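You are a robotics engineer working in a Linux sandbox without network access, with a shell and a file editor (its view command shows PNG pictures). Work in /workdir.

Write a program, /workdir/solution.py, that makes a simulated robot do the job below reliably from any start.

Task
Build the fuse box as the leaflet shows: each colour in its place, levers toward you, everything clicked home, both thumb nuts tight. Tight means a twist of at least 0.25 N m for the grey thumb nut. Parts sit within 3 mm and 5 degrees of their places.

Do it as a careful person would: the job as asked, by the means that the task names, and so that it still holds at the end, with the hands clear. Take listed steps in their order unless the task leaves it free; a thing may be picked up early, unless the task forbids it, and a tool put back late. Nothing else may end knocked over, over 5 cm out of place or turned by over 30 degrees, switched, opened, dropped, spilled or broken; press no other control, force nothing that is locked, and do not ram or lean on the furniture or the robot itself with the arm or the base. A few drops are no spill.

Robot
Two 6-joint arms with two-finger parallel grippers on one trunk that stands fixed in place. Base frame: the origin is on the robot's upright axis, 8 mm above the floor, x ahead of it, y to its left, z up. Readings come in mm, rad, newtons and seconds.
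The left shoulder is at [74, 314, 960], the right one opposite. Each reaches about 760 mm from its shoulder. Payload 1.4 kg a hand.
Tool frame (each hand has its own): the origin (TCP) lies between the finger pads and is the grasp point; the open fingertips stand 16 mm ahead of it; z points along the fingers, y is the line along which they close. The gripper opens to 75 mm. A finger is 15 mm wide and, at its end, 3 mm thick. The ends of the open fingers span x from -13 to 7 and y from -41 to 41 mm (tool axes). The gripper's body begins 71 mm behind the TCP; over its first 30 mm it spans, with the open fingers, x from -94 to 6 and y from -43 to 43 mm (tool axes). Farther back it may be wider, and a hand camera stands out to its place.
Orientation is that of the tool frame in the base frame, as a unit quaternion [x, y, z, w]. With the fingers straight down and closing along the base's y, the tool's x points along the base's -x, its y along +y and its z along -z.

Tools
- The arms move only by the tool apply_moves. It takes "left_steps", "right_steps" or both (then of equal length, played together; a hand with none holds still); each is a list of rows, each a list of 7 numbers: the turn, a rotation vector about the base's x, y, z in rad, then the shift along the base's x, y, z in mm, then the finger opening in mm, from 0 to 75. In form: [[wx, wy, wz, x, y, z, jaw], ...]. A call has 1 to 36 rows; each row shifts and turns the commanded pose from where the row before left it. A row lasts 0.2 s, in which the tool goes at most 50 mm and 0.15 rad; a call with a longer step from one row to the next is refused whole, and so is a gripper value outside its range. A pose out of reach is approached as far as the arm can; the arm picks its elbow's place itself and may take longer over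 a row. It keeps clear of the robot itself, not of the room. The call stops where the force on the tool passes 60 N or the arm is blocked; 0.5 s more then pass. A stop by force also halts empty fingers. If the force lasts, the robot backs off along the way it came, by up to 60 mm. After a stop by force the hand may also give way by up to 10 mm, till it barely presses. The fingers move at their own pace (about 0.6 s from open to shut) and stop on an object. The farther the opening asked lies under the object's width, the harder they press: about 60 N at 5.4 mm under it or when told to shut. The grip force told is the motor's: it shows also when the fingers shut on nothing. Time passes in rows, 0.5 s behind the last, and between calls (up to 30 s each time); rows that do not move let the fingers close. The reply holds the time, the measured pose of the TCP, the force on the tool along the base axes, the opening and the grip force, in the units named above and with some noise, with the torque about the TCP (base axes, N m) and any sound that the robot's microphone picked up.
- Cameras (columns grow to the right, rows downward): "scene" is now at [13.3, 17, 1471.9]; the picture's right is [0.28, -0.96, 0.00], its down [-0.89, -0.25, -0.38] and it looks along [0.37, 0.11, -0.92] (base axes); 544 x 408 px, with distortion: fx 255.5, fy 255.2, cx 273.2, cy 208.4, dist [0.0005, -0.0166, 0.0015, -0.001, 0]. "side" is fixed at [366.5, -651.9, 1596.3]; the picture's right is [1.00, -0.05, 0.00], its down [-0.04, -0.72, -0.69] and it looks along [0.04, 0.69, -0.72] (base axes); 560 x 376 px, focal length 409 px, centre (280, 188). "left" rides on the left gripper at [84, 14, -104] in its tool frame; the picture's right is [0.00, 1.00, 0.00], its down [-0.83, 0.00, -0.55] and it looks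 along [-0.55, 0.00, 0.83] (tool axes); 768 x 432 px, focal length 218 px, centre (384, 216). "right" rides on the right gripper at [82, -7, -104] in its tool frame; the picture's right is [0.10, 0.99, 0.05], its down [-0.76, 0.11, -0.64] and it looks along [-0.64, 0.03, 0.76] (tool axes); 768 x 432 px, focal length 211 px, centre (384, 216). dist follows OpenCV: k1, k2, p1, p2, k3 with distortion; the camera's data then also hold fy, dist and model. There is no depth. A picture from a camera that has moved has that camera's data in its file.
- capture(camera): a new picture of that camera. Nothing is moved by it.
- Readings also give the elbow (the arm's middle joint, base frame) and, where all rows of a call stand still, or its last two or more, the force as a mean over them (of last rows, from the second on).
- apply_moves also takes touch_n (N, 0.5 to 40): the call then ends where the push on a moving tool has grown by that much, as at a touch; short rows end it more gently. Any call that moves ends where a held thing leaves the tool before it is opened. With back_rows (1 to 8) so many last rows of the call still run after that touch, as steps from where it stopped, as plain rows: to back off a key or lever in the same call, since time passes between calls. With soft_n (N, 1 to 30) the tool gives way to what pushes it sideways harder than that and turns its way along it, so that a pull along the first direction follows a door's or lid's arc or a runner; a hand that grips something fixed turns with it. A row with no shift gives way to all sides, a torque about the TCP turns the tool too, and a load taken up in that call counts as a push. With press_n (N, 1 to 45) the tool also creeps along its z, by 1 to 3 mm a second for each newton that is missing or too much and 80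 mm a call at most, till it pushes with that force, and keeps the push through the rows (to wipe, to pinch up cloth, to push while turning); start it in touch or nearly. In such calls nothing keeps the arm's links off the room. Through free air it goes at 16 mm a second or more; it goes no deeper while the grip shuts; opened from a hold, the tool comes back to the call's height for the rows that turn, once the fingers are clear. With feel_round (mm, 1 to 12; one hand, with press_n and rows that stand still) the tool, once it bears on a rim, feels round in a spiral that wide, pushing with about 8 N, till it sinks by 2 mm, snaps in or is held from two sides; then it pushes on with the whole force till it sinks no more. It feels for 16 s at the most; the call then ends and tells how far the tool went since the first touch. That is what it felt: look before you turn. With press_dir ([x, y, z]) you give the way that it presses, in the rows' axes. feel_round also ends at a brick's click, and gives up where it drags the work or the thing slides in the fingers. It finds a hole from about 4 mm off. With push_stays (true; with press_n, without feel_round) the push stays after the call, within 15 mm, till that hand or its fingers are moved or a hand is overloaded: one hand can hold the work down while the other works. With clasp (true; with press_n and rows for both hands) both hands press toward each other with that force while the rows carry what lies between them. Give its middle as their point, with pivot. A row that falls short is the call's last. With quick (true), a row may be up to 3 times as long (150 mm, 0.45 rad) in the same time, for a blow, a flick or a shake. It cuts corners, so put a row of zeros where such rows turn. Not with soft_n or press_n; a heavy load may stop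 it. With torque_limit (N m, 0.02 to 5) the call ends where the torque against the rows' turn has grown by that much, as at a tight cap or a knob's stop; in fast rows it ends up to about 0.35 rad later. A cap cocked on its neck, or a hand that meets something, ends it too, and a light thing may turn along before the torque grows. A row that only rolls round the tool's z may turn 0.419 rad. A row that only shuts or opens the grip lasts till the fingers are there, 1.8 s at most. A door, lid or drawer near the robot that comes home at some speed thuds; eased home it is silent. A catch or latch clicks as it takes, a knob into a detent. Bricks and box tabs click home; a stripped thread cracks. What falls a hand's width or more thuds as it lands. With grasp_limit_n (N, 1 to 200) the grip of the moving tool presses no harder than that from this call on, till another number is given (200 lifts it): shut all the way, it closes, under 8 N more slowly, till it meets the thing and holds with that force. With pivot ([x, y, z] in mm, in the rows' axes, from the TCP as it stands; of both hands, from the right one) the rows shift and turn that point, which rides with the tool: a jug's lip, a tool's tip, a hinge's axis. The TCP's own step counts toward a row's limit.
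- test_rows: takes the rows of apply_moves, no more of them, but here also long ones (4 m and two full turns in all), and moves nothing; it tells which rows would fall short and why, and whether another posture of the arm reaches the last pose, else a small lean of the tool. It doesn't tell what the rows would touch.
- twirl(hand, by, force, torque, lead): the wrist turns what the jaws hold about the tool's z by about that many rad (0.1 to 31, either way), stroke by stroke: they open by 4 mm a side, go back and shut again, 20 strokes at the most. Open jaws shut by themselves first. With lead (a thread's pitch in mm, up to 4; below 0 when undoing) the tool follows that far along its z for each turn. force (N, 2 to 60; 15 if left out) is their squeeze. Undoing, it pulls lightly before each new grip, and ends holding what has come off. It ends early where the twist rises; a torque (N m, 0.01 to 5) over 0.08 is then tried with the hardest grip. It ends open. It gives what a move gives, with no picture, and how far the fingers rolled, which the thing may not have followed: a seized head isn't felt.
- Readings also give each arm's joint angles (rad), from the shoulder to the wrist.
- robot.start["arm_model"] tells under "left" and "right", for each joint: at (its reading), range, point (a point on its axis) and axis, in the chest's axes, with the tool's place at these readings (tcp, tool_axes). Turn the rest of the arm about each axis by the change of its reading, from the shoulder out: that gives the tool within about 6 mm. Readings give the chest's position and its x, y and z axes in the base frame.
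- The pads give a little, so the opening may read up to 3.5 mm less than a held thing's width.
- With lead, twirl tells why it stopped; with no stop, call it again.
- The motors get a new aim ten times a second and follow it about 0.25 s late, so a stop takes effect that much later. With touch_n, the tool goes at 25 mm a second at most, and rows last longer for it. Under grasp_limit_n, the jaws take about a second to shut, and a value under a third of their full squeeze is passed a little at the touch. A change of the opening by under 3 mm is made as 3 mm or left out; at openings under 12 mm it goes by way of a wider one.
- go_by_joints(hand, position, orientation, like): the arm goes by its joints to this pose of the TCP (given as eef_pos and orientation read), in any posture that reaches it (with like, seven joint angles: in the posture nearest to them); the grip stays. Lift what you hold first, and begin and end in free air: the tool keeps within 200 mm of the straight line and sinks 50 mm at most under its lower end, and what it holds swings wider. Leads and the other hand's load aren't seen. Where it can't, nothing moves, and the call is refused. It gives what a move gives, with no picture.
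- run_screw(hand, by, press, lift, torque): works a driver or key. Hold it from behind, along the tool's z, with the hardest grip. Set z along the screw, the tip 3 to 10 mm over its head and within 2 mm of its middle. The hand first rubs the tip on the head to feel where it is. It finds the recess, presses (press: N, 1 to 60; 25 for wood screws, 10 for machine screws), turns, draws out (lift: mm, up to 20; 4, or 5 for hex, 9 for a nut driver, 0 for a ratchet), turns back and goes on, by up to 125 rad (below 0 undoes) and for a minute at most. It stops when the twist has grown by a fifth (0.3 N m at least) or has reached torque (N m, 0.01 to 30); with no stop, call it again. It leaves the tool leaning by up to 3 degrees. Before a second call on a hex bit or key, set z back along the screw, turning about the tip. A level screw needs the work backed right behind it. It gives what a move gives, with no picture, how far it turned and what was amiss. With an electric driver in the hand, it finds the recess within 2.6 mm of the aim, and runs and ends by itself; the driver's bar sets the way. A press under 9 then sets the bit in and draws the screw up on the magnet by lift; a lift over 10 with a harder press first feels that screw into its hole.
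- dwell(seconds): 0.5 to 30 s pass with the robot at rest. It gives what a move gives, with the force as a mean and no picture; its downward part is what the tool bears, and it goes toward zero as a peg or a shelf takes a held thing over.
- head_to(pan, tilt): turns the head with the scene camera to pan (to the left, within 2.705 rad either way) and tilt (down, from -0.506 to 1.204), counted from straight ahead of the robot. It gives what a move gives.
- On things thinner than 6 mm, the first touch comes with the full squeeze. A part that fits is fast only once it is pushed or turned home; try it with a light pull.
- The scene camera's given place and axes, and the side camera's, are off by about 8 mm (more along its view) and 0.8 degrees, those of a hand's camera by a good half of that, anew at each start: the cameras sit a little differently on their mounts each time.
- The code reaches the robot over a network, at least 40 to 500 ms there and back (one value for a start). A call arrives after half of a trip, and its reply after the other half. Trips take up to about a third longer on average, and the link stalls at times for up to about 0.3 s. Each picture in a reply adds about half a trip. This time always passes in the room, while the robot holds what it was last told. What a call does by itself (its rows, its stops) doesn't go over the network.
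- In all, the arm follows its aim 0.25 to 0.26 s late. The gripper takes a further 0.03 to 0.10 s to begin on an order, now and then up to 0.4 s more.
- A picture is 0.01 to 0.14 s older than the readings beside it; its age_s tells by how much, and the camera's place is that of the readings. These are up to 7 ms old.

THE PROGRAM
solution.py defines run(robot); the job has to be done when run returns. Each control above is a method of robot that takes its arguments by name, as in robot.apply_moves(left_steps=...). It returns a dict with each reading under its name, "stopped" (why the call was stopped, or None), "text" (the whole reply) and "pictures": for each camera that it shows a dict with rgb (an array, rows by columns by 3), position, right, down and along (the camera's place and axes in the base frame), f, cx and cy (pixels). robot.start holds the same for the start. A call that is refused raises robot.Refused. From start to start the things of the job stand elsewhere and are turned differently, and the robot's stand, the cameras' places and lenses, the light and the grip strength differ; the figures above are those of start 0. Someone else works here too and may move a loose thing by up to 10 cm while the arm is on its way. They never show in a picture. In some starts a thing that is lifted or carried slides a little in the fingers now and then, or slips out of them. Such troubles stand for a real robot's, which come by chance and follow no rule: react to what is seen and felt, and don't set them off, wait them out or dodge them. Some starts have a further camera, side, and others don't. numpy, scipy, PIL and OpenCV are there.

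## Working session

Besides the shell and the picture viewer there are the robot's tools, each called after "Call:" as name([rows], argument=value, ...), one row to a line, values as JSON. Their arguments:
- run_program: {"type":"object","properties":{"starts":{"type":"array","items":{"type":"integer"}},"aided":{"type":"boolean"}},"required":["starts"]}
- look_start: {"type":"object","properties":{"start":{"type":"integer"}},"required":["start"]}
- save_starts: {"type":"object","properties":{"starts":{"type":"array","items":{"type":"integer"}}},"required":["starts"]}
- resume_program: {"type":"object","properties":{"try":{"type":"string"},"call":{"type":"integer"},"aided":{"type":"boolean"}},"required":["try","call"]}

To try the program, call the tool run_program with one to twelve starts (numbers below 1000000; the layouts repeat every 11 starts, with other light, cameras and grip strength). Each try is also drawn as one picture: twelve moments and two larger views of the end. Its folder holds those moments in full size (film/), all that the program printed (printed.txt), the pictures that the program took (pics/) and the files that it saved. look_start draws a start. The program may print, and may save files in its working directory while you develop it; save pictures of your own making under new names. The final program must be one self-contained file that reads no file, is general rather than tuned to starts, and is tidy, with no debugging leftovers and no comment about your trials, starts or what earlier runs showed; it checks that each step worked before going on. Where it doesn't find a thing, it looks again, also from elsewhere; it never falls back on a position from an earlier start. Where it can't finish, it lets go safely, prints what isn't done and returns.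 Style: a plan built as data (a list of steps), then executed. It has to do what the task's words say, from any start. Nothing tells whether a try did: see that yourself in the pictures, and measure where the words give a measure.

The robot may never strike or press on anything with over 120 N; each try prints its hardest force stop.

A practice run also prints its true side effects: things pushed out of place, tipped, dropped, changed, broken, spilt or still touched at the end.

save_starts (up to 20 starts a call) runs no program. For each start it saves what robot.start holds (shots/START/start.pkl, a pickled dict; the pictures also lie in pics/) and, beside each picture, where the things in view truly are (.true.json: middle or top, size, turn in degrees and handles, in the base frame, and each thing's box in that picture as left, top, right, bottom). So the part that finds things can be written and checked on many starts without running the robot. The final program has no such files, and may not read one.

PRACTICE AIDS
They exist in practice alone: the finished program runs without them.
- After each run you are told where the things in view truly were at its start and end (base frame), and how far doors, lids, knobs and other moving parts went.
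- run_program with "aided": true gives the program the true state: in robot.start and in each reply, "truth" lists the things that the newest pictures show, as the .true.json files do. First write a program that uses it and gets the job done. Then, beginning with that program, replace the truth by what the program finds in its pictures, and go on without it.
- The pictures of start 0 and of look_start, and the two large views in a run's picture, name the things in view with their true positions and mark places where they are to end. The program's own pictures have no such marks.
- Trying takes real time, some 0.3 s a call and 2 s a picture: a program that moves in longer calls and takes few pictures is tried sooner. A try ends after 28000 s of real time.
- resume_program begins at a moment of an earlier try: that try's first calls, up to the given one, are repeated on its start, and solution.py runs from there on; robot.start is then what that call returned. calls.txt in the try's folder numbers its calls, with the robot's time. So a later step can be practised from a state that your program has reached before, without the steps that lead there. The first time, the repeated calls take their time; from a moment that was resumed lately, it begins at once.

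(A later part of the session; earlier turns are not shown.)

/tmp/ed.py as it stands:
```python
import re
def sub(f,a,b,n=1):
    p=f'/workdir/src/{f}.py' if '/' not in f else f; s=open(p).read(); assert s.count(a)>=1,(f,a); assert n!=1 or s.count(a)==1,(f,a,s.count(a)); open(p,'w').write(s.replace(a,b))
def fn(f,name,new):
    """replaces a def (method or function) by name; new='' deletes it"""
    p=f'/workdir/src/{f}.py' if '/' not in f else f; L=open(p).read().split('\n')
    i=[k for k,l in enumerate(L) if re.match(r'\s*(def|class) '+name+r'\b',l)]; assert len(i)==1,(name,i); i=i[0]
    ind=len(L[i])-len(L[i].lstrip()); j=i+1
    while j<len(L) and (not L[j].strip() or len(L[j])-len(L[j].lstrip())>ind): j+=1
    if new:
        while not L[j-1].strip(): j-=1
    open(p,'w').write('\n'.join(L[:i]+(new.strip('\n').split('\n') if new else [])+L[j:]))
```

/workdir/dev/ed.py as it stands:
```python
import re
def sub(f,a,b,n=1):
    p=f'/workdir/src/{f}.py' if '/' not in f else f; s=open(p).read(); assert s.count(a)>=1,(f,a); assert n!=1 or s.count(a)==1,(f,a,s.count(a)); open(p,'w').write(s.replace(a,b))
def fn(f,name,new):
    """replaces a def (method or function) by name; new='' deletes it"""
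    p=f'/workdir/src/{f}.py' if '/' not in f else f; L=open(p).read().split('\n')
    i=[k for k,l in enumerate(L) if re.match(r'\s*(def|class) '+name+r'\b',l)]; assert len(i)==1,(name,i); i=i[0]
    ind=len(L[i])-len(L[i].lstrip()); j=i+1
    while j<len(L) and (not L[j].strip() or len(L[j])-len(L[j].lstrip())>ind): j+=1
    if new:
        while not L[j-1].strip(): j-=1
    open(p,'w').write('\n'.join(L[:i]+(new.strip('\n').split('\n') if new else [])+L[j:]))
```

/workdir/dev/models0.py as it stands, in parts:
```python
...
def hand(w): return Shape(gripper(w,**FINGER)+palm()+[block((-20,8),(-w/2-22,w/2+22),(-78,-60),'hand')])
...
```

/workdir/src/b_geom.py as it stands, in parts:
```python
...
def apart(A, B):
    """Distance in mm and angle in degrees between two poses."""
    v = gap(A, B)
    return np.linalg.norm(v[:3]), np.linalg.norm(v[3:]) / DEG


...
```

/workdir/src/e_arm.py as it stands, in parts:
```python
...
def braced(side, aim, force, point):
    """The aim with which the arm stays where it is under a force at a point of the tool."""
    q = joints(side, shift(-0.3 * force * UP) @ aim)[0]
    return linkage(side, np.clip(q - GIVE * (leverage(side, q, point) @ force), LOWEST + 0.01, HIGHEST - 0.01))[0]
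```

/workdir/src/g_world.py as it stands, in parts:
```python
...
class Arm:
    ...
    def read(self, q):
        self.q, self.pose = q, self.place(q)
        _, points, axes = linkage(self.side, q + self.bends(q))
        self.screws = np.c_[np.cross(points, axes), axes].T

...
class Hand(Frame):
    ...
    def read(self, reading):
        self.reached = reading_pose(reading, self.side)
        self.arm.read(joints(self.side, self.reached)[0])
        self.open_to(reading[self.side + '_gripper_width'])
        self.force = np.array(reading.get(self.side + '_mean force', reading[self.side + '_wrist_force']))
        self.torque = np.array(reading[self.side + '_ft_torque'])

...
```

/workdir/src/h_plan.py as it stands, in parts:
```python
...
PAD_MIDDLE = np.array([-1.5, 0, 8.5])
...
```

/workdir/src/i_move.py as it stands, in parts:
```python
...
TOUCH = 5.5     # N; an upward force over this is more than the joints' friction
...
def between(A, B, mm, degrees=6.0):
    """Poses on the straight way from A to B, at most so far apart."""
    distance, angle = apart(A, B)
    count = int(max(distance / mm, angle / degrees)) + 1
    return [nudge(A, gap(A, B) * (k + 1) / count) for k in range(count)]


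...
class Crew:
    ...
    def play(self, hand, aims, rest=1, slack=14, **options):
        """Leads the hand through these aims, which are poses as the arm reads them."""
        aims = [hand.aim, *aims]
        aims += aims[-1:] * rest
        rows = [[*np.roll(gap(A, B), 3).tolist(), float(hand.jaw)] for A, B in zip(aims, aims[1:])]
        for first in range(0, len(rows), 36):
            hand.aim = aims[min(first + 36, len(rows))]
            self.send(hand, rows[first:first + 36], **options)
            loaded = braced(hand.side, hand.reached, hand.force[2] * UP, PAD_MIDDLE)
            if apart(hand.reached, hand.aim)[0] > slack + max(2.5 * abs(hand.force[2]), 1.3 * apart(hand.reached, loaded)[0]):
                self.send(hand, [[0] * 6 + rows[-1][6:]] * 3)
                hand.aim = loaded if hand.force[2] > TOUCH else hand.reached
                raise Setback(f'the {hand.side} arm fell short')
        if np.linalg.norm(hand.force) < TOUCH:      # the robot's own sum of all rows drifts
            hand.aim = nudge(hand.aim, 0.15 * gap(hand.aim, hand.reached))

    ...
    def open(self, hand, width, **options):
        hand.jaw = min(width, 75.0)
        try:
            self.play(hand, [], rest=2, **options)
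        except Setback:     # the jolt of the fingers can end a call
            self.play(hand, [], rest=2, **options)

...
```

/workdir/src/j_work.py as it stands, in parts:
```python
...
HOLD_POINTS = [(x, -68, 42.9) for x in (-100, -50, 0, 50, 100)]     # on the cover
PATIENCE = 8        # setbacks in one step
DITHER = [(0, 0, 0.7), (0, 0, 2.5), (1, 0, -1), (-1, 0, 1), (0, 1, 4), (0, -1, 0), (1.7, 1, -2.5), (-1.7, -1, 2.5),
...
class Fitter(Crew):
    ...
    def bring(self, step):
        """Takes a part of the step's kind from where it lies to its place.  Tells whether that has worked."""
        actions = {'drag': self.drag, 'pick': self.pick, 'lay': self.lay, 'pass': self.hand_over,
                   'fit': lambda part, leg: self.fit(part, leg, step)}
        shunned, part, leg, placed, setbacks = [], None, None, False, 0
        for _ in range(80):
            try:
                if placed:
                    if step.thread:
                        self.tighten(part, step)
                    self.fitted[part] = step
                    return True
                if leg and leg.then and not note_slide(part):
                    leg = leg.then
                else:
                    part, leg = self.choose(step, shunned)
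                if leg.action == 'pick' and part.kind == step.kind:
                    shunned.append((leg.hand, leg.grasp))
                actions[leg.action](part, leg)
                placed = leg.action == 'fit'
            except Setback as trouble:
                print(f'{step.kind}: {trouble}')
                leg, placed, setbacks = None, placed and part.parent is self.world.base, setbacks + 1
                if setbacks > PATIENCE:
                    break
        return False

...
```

```bash
cd /workdir && ./q "
L=loadlog(28,55); p=None
for e in L:
    if 990<e['n']<1097 and 'left_eef_pos' in e['r']:
        q=np.array(e['r']['left_eef_pos'])
        if p is None or abs(q-p).max()>3 or 'left_steps' in e['kw']: print(e['n'],list(e['kw'])[0],len(list(e['kw'].values())[0]),np.array(list(e['kw'].values())[0])[:,:6].sum(0).round(2).tolist(),q,np.round(e['r']['left_joint angles'],2).tolist(),extra_text(e['r'])); p=q
e=[e for e in L if e['n']==1094][0]; print(np.array(e['kw']['left_steps'])[:,:6].round(2)); print(e['r']['text'][:300])
"
```

```text
992 right_steps 2 [0.0, 0.0, 0.0, 0.0, 0.0, 0.0] [235.4 509.5 974.7] [-0.87, 0.23, 0.0, 1.61, 1.37, 1.58, -0.01] 
994 left_steps 32 [-0.1, 0.01, -3.78, 103.88, -608.42, -161.37] [337.4 -99.6 815. ] [1.05, 0.98, 0.0, 1.04, 1.18, 1.57, -1.88] 
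996 left_steps 2 [-0.01, 0.01, -0.0, 1.9, -1.48, -4.92] [ 339.3 -101.3  809.5] [1.04, 0.99, 0.0, 1.04, 1.17, 1.56, -1.88] 
998 left_steps 4 [0.0, 0.0, -0.0, 0.01, -0.05, -18.05] [ 340.6 -101.7  792.4] [1.04, 1.01, 0.0, 1.06, 1.12, 1.56, -1.89] 
1000 left_steps 2 [-0.0, -0.0, 0.0, 0.28, 0.47, 0.38] [ 339.9 -100.2  790.4] [1.04, 1.0, 0.0, 1.09, 1.09, 1.56, -1.89] 
1001 left_steps 2 [-0.01, -0.0, 0.0, 0.9, -1.01, 2.4] [ 341.5 -101.8  793.9] [1.04, 1.0, 0.0, 1.08, 1.1, 1.56, -1.89] 
1002 left_steps 2 [-0.0, 0.0, 0.0, -0.39, 0.31, -0.54] [ 341.5 -102.1  794.1] [1.04, 1.0, 0.0, 1.08, 1.1, 1.56, -1.88] 
1003 left_steps 2 [0.0, 0.0, 0.0, 0.0, 0.0, 0.0] [ 341.5 -100.9  794. ] [1.04, 1.0, 0.0, 1.07, 1.11, 1.55, -1.88] 
1004 left_steps 3 [-0.0, -0.0, 0.0, -0.0, 0.01, 3.01] [ 341.8 -100.8  794.5] [1.04, 1.0, 0.0, 1.08, 1.11, 1.55, -1.89] 
1005 left_steps 2 [-0.0, -0.0, 0.0, -0.01, 0.02, 8.02] [ 342.  -105.8  801.2] [1.04, 0.99, 0.0, 1.06, 1.11, 1.54, -1.88] 
1007 left_steps 36 [-0.55, 0.3, 3.08, 86.14, 391.01, 193.87] [425.1 295.8 996.2] [0.0, 0.56, 0.0, 1.04, 1.53, 1.61, 0.2] 
1008 left_steps 6 [0.0, 0.07, 0.0, 0.65, -0.0, -120.32] [427.  294.5 876.3] [0.0, 0.64, 0.0, 1.4, 1.16, 1.6, 0.2] 
1010 left_steps 2 [-0.04, -0.01, 0.0, 0.99, -7.46, -0.35] [427.4 289.1 875. ] [0.0, 0.64, 0.0, 1.4, 1.15, 1.57, 0.21] 
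1011 left_steps 2 [-0.01, -0.01, -0.01, 0.54, -2.77, 1.04] [427.9 286.6 874.8] [0.01, 0.64, 0.0, 1.41, 1.14, 1.56, 0.21] 
1012 left_steps 2 [-0.0, -0.0, -0.0, 0.06, -0.52, -12.26] [428.4 286.5 864.8] [0.01, 0.64, 0.0, 1.44, 1.1, 1.56, 0.21] 
1013 left_steps 2 [-0.01, 0.0, -0.0, -0.39, -0.43, -3.26] [427.9 285.5 860. ] [0.01, 0.65, 0.0, 1.45, 1.08, 1.56, 0.21] 
1014 left_steps 2 [0.0, 0.0, 0.0, 0.01, 0.47, -13.39] [427.7 286.7 847.8] [0.0, 0.66, 0.0, 1.48, 1.04, 1.56, 0.2] 
1015 left_steps 2 [0.0, 0.0, 0.0, 0.19, -0.61, -2.41] [428.  285.3 845.3] [0.01, 0.67, 0.0, 1.48, 1.04, 1.56, 0.21] 
1019 left_steps 2 [-0.0, -0.0, 0.0, -0.94, 1.37, -0.27] [428.  286.2 845.1] [0.01, 0.67, 0.0, 1.48, 1.04, 1.56, 0.21] 
1020 left_steps 2 [-0.0, 0.0, 0.0, -0.75, 0.19, -0.07] [428.  286.8 844.9] [0.0, 0.67, 0.0, 1.48, 1.03, 1.56, 0.21] 
1021 left_steps 2 [0.0, 0.0, -0.0, -1.04, -0.27, 0.08] [427.5 286.3 845. ] [0.01, 0.67, 0.0, 1.48, 1.03, 1.56, 0.21] 
1022 left_steps 2 [0.0, 0.0, -0.0, -0.42, 0.13, -0.01] [427.5 286.3 845.1] [0.01, 0.67, 0.0, 1.48, 1.03, 1.56, 0.21] 
1023 left_steps 2 [0.0, 0.0, -0.0, -0.42, 0.13, -0.07] [427.4 286.4 845.2] [0.01, 0.67, 0.0, 1.48, 1.04, 1.56, 0.21] 
1026 left_steps 2 [-0.0, 0.0, 0.0, -0.55, 0.68, 0.05] [427.2 286.3 845.1] [0.01, 0.67, 0.0, 1.48, 1.03, 1.56, 0.21] 
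1027 left_steps 2 [0.0, 0.0, 0.0, -0.52, 0.68, 0.13] [426.9 287.1 844.8] [0.0, 0.66, 0.0, 1.49, 1.03, 1.56, 0.21] 
1028 left_steps 2 [0.0, 0.0, 0.0, -0.33, 0.16, 0.33] [426.8 287.6 845.1] [0.0, 0.67, 0.0, 1.48, 1.04, 1.56, 0.2] 
1029 left_steps 2 [0.0, -0.0, 0.0, -0.26, -0.17, 0.13] [426.7 286.8 845.3] [0.01, 0.67, 0.0, 1.48, 1.04, 1.56, 0.21] 
1030 left_steps 2 [0.0, 0.0, 0.0, -0.2, 0.35, 0.0] [426.6 286.7 845.2] [0.01, 0.67, 0.0, 1.48, 1.04, 1.56, 0.21] 
1031 left_steps 2 [0.0, -0.0, 0.0, -0.13, 0.42, 0.07] [426.6 287.4 845.2] [0.0, 0.67, 0.0, 1.48, 1.04, 1.56, 0.21] 
1032 left_steps 5 [0.0, 0.0, -0.0, 0.0, -0.0, -4.01] [427.  287.1 844.2] [0.0, 0.67, 0.0, 1.49, 1.03, 1.56, 0.21] 
1033 left_steps 5 [0.0, 0.0, -0.0, 0.0, 0.0, -4.01] [426.9 287.  843.3] [0.0, 0.66, 0.0, 1.49, 1.02, 1.56, 0.21] 
1034 left_steps 26 [0.0, -0.0, -0.0, 0.0, -0.0, 0.0] [427.3 287.3 843.1] [0.0, 0.67, 0.0, 1.49, 1.03, 1.56, 0.2] 
1037 left_steps 4 [-0.0, -0.0, 0.0, -0.0, 0.0, 12.23] [423.  287.6 848.9] [0.0, 0.66, 0.0, 1.48, 1.06, 1.56, 0.2] 
1040 left_steps 6 [-0.01, 0.03, -0.0, 0.39, -0.56, 33.11] [423.8 287.4 882.6] [0.0, 0.65, 0.0, 1.37, 1.21, 1.56, 0.2] 
1042 left_steps 2 [-0.0, -0.0, 0.0, 1.06, -0.43, -0.02] [424.7 288.  882.6] [0.0, 0.65, 0.0, 1.36, 1.2, 1.55, 0.2] 
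1043 left_steps 2 [-0.0, 0.0, -0.0, 0.31, -0.92, -12.7] [424.9 287.1 871.2] [0.0, 0.66, 0.0, 1.39, 1.17, 1.55, 0.2] 
1044 left_steps 2 [-0.0, 0.0, -0.0, 0.1, -0.1, -16.88] [425.7 286.9 854.3] [0.0, 0.69, 0.0, 1.42, 1.12, 1.55, 0.21] 
1045 left_steps 2 [0.0, -0.0, -0.0, -0.45, 0.06, -1.21] [425.  287.1 851.6] [0.0, 0.69, 0.0, 1.43, 1.11, 1.55, 0.2] 
1051 left_steps 2 [0.0, -0.01, -0.0, 0.0, 0.24, -0.34] [425.  286.8 850.4] [0.0, 0.69, 0.0, 1.44, 1.1, 1.55, 0.2] 
1052 left_steps 2 [0.0, -0.0, -0.0, 0.01, 0.33, 0.71] [424.9 287.2 851.1] [0.0, 0.69, 0.0, 1.44, 1.1, 1.55, 0.2] 
1053 left_steps 5 [0.0, 0.0, -0.0, 0.0, -0.0, -4.01] [424.4 287.3 847.9] [0.0, 0.69, 0.0, 1.45, 1.09, 1.55, 0.2] 
1054 left_steps 5 [0.0, 0.0, -0.0, 0.0, -0.0, -4.01] [425.4 287.2 845.6] [0.0, 0.69, 0.0, 1.45, 1.08, 1.55, 0.2] 
1055 left_steps 5 [0.0, 0.0, -0.0, 0.0, -0.0, -4.01] [425.4 287.4 841.7] [0.0, 0.7, 0.0, 1.46, 1.06, 1.55, 0.2] 
1056 left_steps 5 [0.0, 0.0, -0.0, 0.0, 0.0, -4.01] [424.6 287.1 837.3] [0.0, 0.7, 0.0, 1.47, 1.05, 1.55, 0.2] 
1057 left_steps 5 [0.0, 0.0, -0.0, 0.0, 0.0, -4.01] [425.1 286.9 832.8] [0.0, 0.71, 0.0, 1.48, 1.03, 1.55, 0.2] 
1058 left_steps 26 [0.0, -0.0, -0.0, -0.0, -0.0, -0.0] [425.6 286.6 832.5] [0.0, 0.71, 0.0, 1.47, 1.04, 1.55, 0.2] 
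1062 left_steps 2 [0.0, 0.0, 0.0, 0.0, 0.0, 0.0] [426.1 283.2 833.9] [0.0, 0.71, 0.0, 1.47, 1.03, 1.52, 0.2] 
1063 left_steps 3 [-0.0, -0.0, 0.0, -0.0, -0.0, 10.04] [426.2 282.1 844.1] [0.0, 0.7, 0.0, 1.45, 1.07, 1.52, 0.2] 
1064 left_steps 2 [-0.0, -0.0, 0.0, -0.01, 0.0, 9.03] [425.9 282.  852.7] [0.0, 0.68, 0.0, 1.44, 1.1, 1.52, 0.2] 
1066 left_steps 13 [0.02, -0.01, 0.66, -191.72, 222.33, 121.5] [236.  503.4 975.5] [-0.87, 0.22, 0.0, 1.61, 1.38, 1.54, -0.01] 
1094 left_steps 33 [-0.05, -0.01, -2.74, 65.3, -500.31, -208.2] [331.5  46.6 973.5] [0.83, 0.59, 0.0, 1.09, 1.53, 1.55, -0.83] 
1095 left_steps 3 [0.0, 0.0, 0.0, 0.0, 0.0, 0.0] [331.6  46.7 973.5] [0.83, 0.59, 0.0, 1.09, 1.53, 1.55, -0.83] 
1096 left_steps 26 [0.03, 0.33, 2.9, -35.74, -43.87, -210.76] [295.4   3.5 763. ] [0.68, 0.63, 0.0, 2.01, 0.46, 1.32, 1.95] 
[[ -0.     0.     0.    -0.    -0.    -0.  ]
 [  0.     0.     0.     0.     0.     0.  ]
 [ -0.    -0.    -0.13  19.55 -11.42   0.78]
 [ -0.    -0.    -0.13  18.91 -13.27   0.7 ]
 [ -0.    -0.    -0.13  18.1  -15.09   0.61]
 [ -0.    -0.    -0.13  17.11 -16.89   0.53]
 [ -0.    -0.    -0.13  15.94 -18.63   0.44]
 [ -0.    -0.    -0.13  14.6  -20.3    0.36]
 [ -0.    -0.    -0.13  13.08 -21.89   0.27]
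 [ -0.    -0.    -0.13  11.4  -23.37   0.19]
 [ -0.    -0.    -0.13   9.54 -24.72   0.1 ]
 [ -0.    -0.    -0.13   7.53 -25.94   0.02]
 [ -0.    -0.    -0.13   5.37 -26.99  -0.06]
 [ -0.    -0.    -0.13   3.08 -27.86  -0.14]
 [ -0.     0.    -0.13   0.67 -28.54  -0.22]
 [ -0.     0.    -0.13  -1.85 -29.01  -0.3 ]
 [ -0.     0.    -0.13  -4.45 -29.26  -0.38]
 [ -0.     0.    -0.13  -7.12 -29.27  -0.46]
 [ -0.     0.    -0.13  -9.83 -29.03  -0.54]
 [ -0.     0.    -0.13 -12.56 -28.53  -0.61]
 [ -0.     0.    -0.13 -15.29 -27.77  -0.69]
 [ -0.     0.    -0.13 -17.99 -26.74  -0.76]
 [ -0.     0.    -0.13 -20.62 -25.45  -0.84]
 [ -0.    -0.    -0.     0.06  -0.14 -22.93]
 [  0.    -0.    -0.     0.05  -0.12 -22.97]
 [  0.     0.    -0.     0.05  -0.09 -22.99]
 [  0.     0.    -0.     0.03  -0.06 -23.02]
 [  0.     0.    -0.     0.02  -0.04 -23.04]
 [  0.     0.    -0.     0.    -0.01 -23.05]
 [  0.     0.    -0.    -0.01   0.01 -23.06]
 [  0.     0.    -0.    -0.03   0.04 -23.06]
 [  0.     0.    -0.    -0.04   0.06 -23.07]
 [  0.     0.     0.     0.     0.     0.  ]]
clock: 1689.0
left_eef_pos: [331.5, 46.6, 973.5]
left_orientation: [0.738, 0.674, -0.01, -0.036]
left_wrist_force: [-0.2, 0.2, 0.2]
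left_ft_torque: [-0.03, 0.04, -0.01]
left_gripper_width: 24.3
left_grasp_force: 0.1
left_joint angles: [0.829, 0.59, 0.0, 1.094, 1.531, 1.55, -0.833]
left_elbow: [173.0
```

```bash
cd /workdir && ./q "
L=loadlog(28,55)
for e in L:
    if e['n'] in (1093,1094,1095): print(e['r']['clock'],e['r']['stopped'],repr(e['r']['text'][-420:]))
"; grep -n "^109[3-6]\b\|^ *109[3-6][ :.]" runs/028_start55/calls.txt | cut -c1-300; grep -h "fell short" runs/02[5-8]*/trace.txt | head -20; grep -c "fell short" runs/0[12]*/trace.txt | grep -v ':0'
```

```text
1683.8 None "mean force: [-0.65, 0.26, -2.19]\nright_ft_torque: [-0.04, 0.02, -0.02]\nright_gripper_width: 0.0\nright_grasp_force: 40.7\nright_joint angles: [-0.902, 0.211, 0.0, 1.639, 1.377, 1.553, 0.061]\nright_elbow: [106.9, -359.0, 1218.0]\nright joints allow a turn about the tool's z of: [2.094, -2.269]\nchest position: [-0.0, 0.0, 959.9]\nchest axes: [[1.0, 0.0, 0.0], [0.0, 1.0, 0.0], [0.0, 0.0, 1.0]]\nhead pan, tilt: [0.307, 0.874]"
1689.0 None "ht_wrist_force: [-0.2, 1.0, -2.0]\nright_ft_torque: [-0.04, 0.01, -0.01]\nright_gripper_width: 0.0\nright_grasp_force: 40.3\nright_joint angles: [-0.902, 0.211, 0.0, 1.639, 1.377, 1.553, 0.061]\nright_elbow: [106.9, -359.0, 1218.0]\nleft joints allow a turn about the tool's z of: [1.222, -0.175]\nchest position: [-0.0, 0.0, 959.9]\nchest axes: [[1.0, 0.0, 0.0], [0.0, 1.0, 0.0], [0.0, 0.0, 1.0]]\nhead pan, tilt: [0.307, 0.874]"
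1690.2 None "ht_mean force: [-0.3, 0.36, -1.45]\nright_ft_torque: [-0.03, 0.0, -0.01]\nright_gripper_width: 0.0\nright_grasp_force: 40.6\nright_joint angles: [-0.902, 0.211, 0.0, 1.639, 1.377, 1.553, 0.061]\nright_elbow: [106.9, -359.0, 1218.0]\nleft joints allow a turn about the tool's z of: [1.222, -0.175]\nchest position: [-0.0, 0.0, 959.9]\nchest axes: [[1.0, 0.0, 0.0], [0.0, 1.0, 0.0], [0.0, 0.0, 1.0]]\nhead pan, tilt: [0.307, 0.874]"
1093:1093 1683.8 s apply_moves
1094:1094 1689.0 s apply_moves
1095:1095 1690.2 s apply_moves
1096:1096 1696.2 s apply_moves
[1300] !! nut: the left arm fell short
[642] !! blue: the left arm fell short
[644] !! blue: the left arm fell short
[1056] !! nut: the right arm fell short
[1096] !! strip: the left arm fell short
[1433] !! nut: the left arm fell short
[1435] !! nut: the left arm fell short
runs/017_start1/trace.txt:1
runs/019_start23/trace.txt:2
runs/019_start24/trace.txt:5
runs/019_start25/trace.txt:3
runs/019_start28/trace.txt:3
runs/019_start29/trace.txt:2
runs/019_start31/trace.txt:2
runs/025_start33/trace.txt:1
runs/025_start43/trace.txt:2
runs/026_start52/trace.txt:1
runs/028_start55/trace.txt:1
runs/028_start56/trace.txt:2
```

```bash
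cd /workdir && cat > /tmp/e.py <<'EOF'
exec(open('dev/ed.py').read())
sub('i_move','''        aims = [hand.aim, *aims]
        aims += aims[-1:] * rest
''','''        aims = [hand.aim] + [T for A, B in zip([hand.aim, *aims], aims) for T in between(A, B, 48, 8.4)]
        aims += aims[-1:] * rest
''')
sub('i_move','''                hand.aim = loaded if hand.force[2] > TOUCH else hand.reached
''','''                pushed = braced(hand.side, hand.reached, hand.force, PAD_MIDDLE)
                hand.aim = min(hand.aim, loaded if hand.force[2] > TOUCH else hand.reached, key=lambda T: apart(T, pushed))
''')
sub('j_work',"PATIENCE = 8        # setbacks in one step","PATIENCE = 16       # setbacks in one step")
sub('j_work',"for _ in range(80):","for _ in range(6 * PATIENCE):")
EOF
python3 /tmp/e.py; cat dev/mk.sh /tmp/all.sh; cat exp/all.py
```

```text
#!/bin/bash
# mk.sh first last svs... : mock in two processes
export OMP_NUM_THREADS=1; a=$1; b=$2; shift; shift
printf '%s\n' "$@" | xargs -P2 -I{} sh -c "timeout 1500 python3 /workdir/dev/runmock.py $a $b {} > /tmp/m_{}.txt 2>&1"
for s in "$@"; do grep -hv -e "^   off" -e "^nut \[" -e "^final" /tmp/m_$s.txt | sed 's/^\[0\] //' | cut -c1-150 | uniq | tail -${N:-20}; done
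N=200 /workdir/dev/mk.sh 0 19 17_0 15_1 14_2 17_3 12_4 9_5 13_6 12_7 14_8 11_9 9_10 > /tmp/all.txt 2>&1
def experiment(F):
    for step in PLAN:
        if step in F.fitted.values(): continue
        if not F.bring(step):
            say('failed', step.kind, F.robot.n)
            if any(F.world.held_by(h) for h in F.hands) or step.kind == 'cover': break
    F.withdraw()
```

```bash
cd /workdir && cat dev/runmock.py | head -40; (N=200 dev/mk.sh 0 19 28_58 28_60 28_56 28_62 > /tmp/all.txt 2>&1); grep -h -e ': ' -e FAIL -e calls -e drag -e Error /tmp/all.txt | cut -c1-140
```

```text
"""runmock.py SV first last : runs PLAN[first:last] on a mock, earlier parts placed"""
exec(open('/workdir/dev/lib.py').read()); exec(open('/workdir/dev/mock.py').read()); exec(open('/workdir/dev/trace.py').read())
_drag=Fitter.drag; _braced=braced; PEND=[]
def _d(self,part,leg): PEND[:]=[(min((t for t in self.robot.things if t[0]==part.kind),key=lambda t:apart(t[1],part.pose)[0]),leg.way+UP*(self.world.ground(part.centre+leg.way)[0]-self.world.ground(part.centre)[0]))]; _drag(self,part,leg)
def braced(*a):
    while PEND and a[3] is not PAD_MIDDLE: t,w=PEND.pop(); t[1]=shift(w)@t[1]
    return _braced(*a)
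Fitter.drag=_d
def topview(F,name='a',extra=()):
    W=F.world; v=View(dict(rgb=np.zeros((420,1200,3),np.uint8),f=3000,cx=600,cy=290,right=[1,0,0],down=[0,-1,0],along=[0,0,-1],position=[0,0,3000])); v.pose=W.board.pose@v.pose
    return np.clip(Drawing(v,W.items()[:-1]+list(extra)).rgb,0,255).astype(np.uint8)
def mockup(a,first):
    F0=load_state(open(f'/workdir/dev/sv/{a}.ck','rb').read()); W0=F0.world; st=int(a.split('_')[1])
    M=Mock(st%11,dict(scale=W0.scale,board=W0.board.pose,parts=[],leaflet=W0.leaflet_rel)); F=Fitter(M); W=F.world
    W.correct(np.r_[W0.scale-1,np.zeros(STATES-1)]); W.put(W.board,W0.board.pose,None,spread(0,0)); W.put(W.base,W0.board.pose,W.board,spread(0,0)); W.doubt(); W.cov*=.02; W.fix_scale(); W.leaflet_rel=W0.leaflet_rel
    for p,q in zip(W.parts,W0.parts):
        if q.rel is not None: W.put(p,q.pose,W.board,spread(1,1))
        if q.rel is not None and flat_pose(W,p) is not None: W.put(p,flat_pose(W,p),W.board,spread(1,1))
    for step in PLAN[:first]:
        p=[p for p in W.parts if p.kind==step.kind and p not in F.fitted][0]; F.fitted[p]=step; W.put(p,F.seat(step),W.base,spread(.3,.3))
    M.things=[[p.kind,p.pose.copy()]+[1]*(p in F.fitted) for p in W.parts if p.rel is not None]
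    return F,M
if len(sys.argv)>3:
  first,last=map(int,sys.argv[1:3])
  for a in sys.argv[3:]:
    F,M=mockup(a,first); t=time.time()
    for step in PLAN[first:last]:
        if not F.bring(step): print('FAILED',step.kind)
    print('start',a,'calls',M.calls,'pics',M.pics,'time',round(time.time()-t),flush=True)
FileNotFoundError: [Errno 2] No such file or directory: '/workdir/dev/sv/28_58.ck'
FileNotFoundError: [Errno 2] No such file or directory: '/workdir/dev/sv/28_60.ck'
FileNotFoundError: [Errno 2] No such file or directory: '/workdir/dev/sv/28_56.ck'
FileNotFoundError: [Errno 2] No such file or directory: '/workdir/dev/sv/28_62.ck'
```

```bash
cd /workdir && for s in 55 56 58 59 60 62 65; do cp runs/028_start$s/ck*_survey.bin dev/sv/28_$s.ck; done; ls dev/sv | tr '\n' ' '; (N=200 dev/mk.sh 0 19 28_58 28_60 28_56 28_62 > /tmp/all.txt 2>&1); grep -h -e ': ' -e FAIL -e calls -e drag -e Error -e nut -e switch -e cover /tmp/all.txt | cut -c1-120
```

```text
10_4.bin 10_4.ck 11_4.bin 11_4.ck 11_9.bin 11_9.ck 12_4.bin 12_4.ck 12_7.bin 12_7.ck 13_2.bin 13_2.ck 13_6.bin 13_6.ck 13_8.bin 13_8.ck 14_2.bin 14_2.ck 14_8.bin 14_8.ck 15_1.ck 17_0.ck 17_3.ck 25_33.bin 25_33.ck 25_37.bin 25_37.ck 25_41.bin 25_41.ck 25_43.bin 25_43.ck 26_34.bin 26_34.ck 26_35.bin 26_35.ck 26_36.bin 26_36.ck 26_38.bin 26_38.ck 26_39.bin 26_39.ck 26_42.bin 26_42.ck 26_52.bin 26_52.ck 28_55.ck 28_56.ck 28_58.ck 28_59.ck 28_60.ck 28_62.ck 28_65.ck 9_10.bin 9_10.ck 9_4.bin 9_4.ck 9_5.bin 9_5.ck 9_7.bin 9_7.ck 9_9.bin 9_9.ck switch pick c13.8 l at[17,0,58] yy z[-0.6,0.0,0.8] sk0 lean53
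switch lay c0.0 [314.0,-206.0]
switch pick c3.1 r at[0,0,57] yy z[-0.8,0.0,-0.6] sk0 lean38
switch fit c0.0
nut pick c3.3 l at[0,0,11] yy z[0.7,0.0,-0.7] sk0 lean44
nut lay c2.9 [330.0,-220.0]
nut pick c4.8 l at[-3,0,11] yy z[0.7,0.0,-0.7] sk0 lean48
nut lay c3.0 [350.0,220.0]
blue busbar drag c20.3 r from[19.0,156.0,-0.0] by[-130.0,0.0,0.0] at[30.0,6.0,7.0] lean39
blue busbar drag c17.9 l from[-111.0,156.0,-0.0] by[-120.0,0.0,0.0] at[-63.0,5.0,3.0] lean36
blue busbar drag c15.9 l from[-231.0,156.0,0.0] by[0.0,-140.0,0.0] at[-4.0,5.0,1.0] lean36
cover pick c17.7 r at[111,-28,51] yx z[0.0,-0.5,-0.9] sk0 lean30
cover lay c0.0 [310.0,-60.0]
cover pick c5.9 r at[111,5,49] yx z[0.0,-0.0,-1.0] sk0 lean0
cover fit c0.0
nut pick c3.1 l at[0,0,11] yy z[0.6,0.0,-0.8] sk0 lean36
nut fit c0.0
nut pick c2.2 r at[0,0,11] yy z[-0.1,0.0,-1.0] sk0 lean4
nut fit c0.0
start 28_58 calls 913 pics 375 time 204
switch pick c9.7 l at[0,0,51] yy z[-0.7,0.0,-0.7] sk0 lean45
switch lay c0.0 [310.0,260.0]
switch pick c1.8 l at[0,0,51] yy z[0.3,0.0,-1.0] sk0 lean15
switch fit c0.0
nut pick c2.5 l at[0,0,11] yy z[-0.7,0.0,-0.7] sk0 lean47
nut lay c3.3 [290.0,-220.0]
brown busbar drag c19.7 l from[-57.0,155.0,-0.0] by[-200.0,-0.0,0.0] at[-61.0,5.0,5.0] lean41
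brown busbar drag c15.6 l from[-257.0,155.0,0.0] by[-0.0,-120.0,0.0] at[-4.0,5.0,0.0] lean32
blue busbar drag c24.4 r from[-18.0,212.0,-8.0] by[-130.0,-0.0,0.0] at[-66.0,4.0,5.0] lean38
blue busbar drag c22.1 l from[-148.0,212.0,-8.0] by[-200.0,-0.0,0.0] at[72.0,6.0,7.0] lean53
blue busbar drag c18.8 l from[-348.0,212.0,-8.0] by[-140.0,-0.0,0.0] at[-35.0,5.0,7.0] lean49
blue busbar drag c16.4 l from[-488.0,212.0,-8.0] by[-0.0,-180.0,0.0] at[-16.0,5.0,7.0] lean49
cover pick c17.2 r at[109,-12,50] yx z[0.0,-0.3,-1.0] sk0 lean15
cover lay c0.0 [330.0,220.0]
cover pick c5.3 r at[109,5,48] yx z[0.0,-0.0,-1.0] sk0 lean0
cover fit c0.0
nut pick c3.0 r at[0,0,11] yy z[-0.5,0.0,-0.8] sk0 lean32
nut fit c0.0
nut pick c11.8 l at[4,0,11] yy z[-0.8,0.0,-0.6] sk0 lean52
nut fit c0.0
start 28_60 calls 849 pics 360 time 228
switch pick c13.3 l at[-16,0,57] yy z[0.9,0.0,0.5] sk0 lean30
switch lay c0.0 [284.0,256.0]
switch pick c4.3 l at[-1,0,64] yy z[0.7,0.0,-0.7] sk0 lean45
switch fit c0.0
cover pick c5.0 r at[-117,-12,54] yx z[0.0,-0.7,-0.7] sk0 lean45
cover lay c22.7 [295.0,-222.0]
nut pick c3.3 l at[0,0,12] yy z[-0.6,0.0,-0.8] sk0 lean36
nut lay c3.3 [290.0,181.0]
cover pick c15.8 r at[-117,-12,53] yx z[0.0,-0.3,-1.0] sk0 lean15
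cover lay c0.0 [310.0,-220.0]
cover pick c5.0 l at[117,-12,51] yx z[0.0,-0.0,-1.0] sk0 lean0
cover fit c0.0
nut pick c1.9 l at[0,0,12] yy z[0.1,0.0,-1.0] sk0 lean4
nut fit c0.0
nut pick c3.0 l at[0,0,12] yy z[0.1,0.0,-1.0] sk0 lean8
nut fit c0.0
start 28_56 calls 734 pics 312 time 141
switch pick c11.3 l at[11,0,51] yy z[-0.8,0.0,-0.6] sk0 lean38
switch lay c0.0 [310.0,180.0]
switch pick c1.3 l at[0,0,51] yy z[0.1,0.0,-1.0] sk0 lean7
switch fit c0.0
blue busbar drag c26.1 l from[127.0,225.0,-8.0] by[-160.0,-0.0,0.0] at[62.0,6.0,3.0] lean52
blue busbar drag c23.4 l from[-33.0,225.0,-8.0] by[-200.0,-0.0,0.0] at[69.0,4.0,7.0] lean38
blue busbar drag c20.1 l from[-233.0,225.0,-8.0] by[-200.0,-0.0,0.0] at[-31.0,4.0,7.0] lean34
blue busbar drag c16.8 l from[-433.0,225.0,-8.0] by[-60.0,-0.0,0.0] at[-29.0,5.0,8.0] lean32
blue busbar drag c15.8 l from[-493.0,225.0,-8.0] by[-0.0,-140.0,0.0] at[-4.0,5.0,11.0] lean36
cover pick c21.3 r at[109,5,51] yx z[0.0,-0.7,-0.7] sk0 lean45
cover lay c0.0 [470.0,280.0]
cover pick c6.0 l at[109,-28,51] yx z[0.0,0.5,-0.9] sk0 lean30
cover fit c0.0
nut pick c2.9 l at[0,0,11] yy z[-0.5,0.0,-0.9] sk0 lean28
nut fit c0.0
nut pick c3.4 l at[0,0,11] yy z[0.6,0.0,-0.8] sk0 lean40
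nut fit c0.0
start 28_62 calls 726 pics 313 time 199
```

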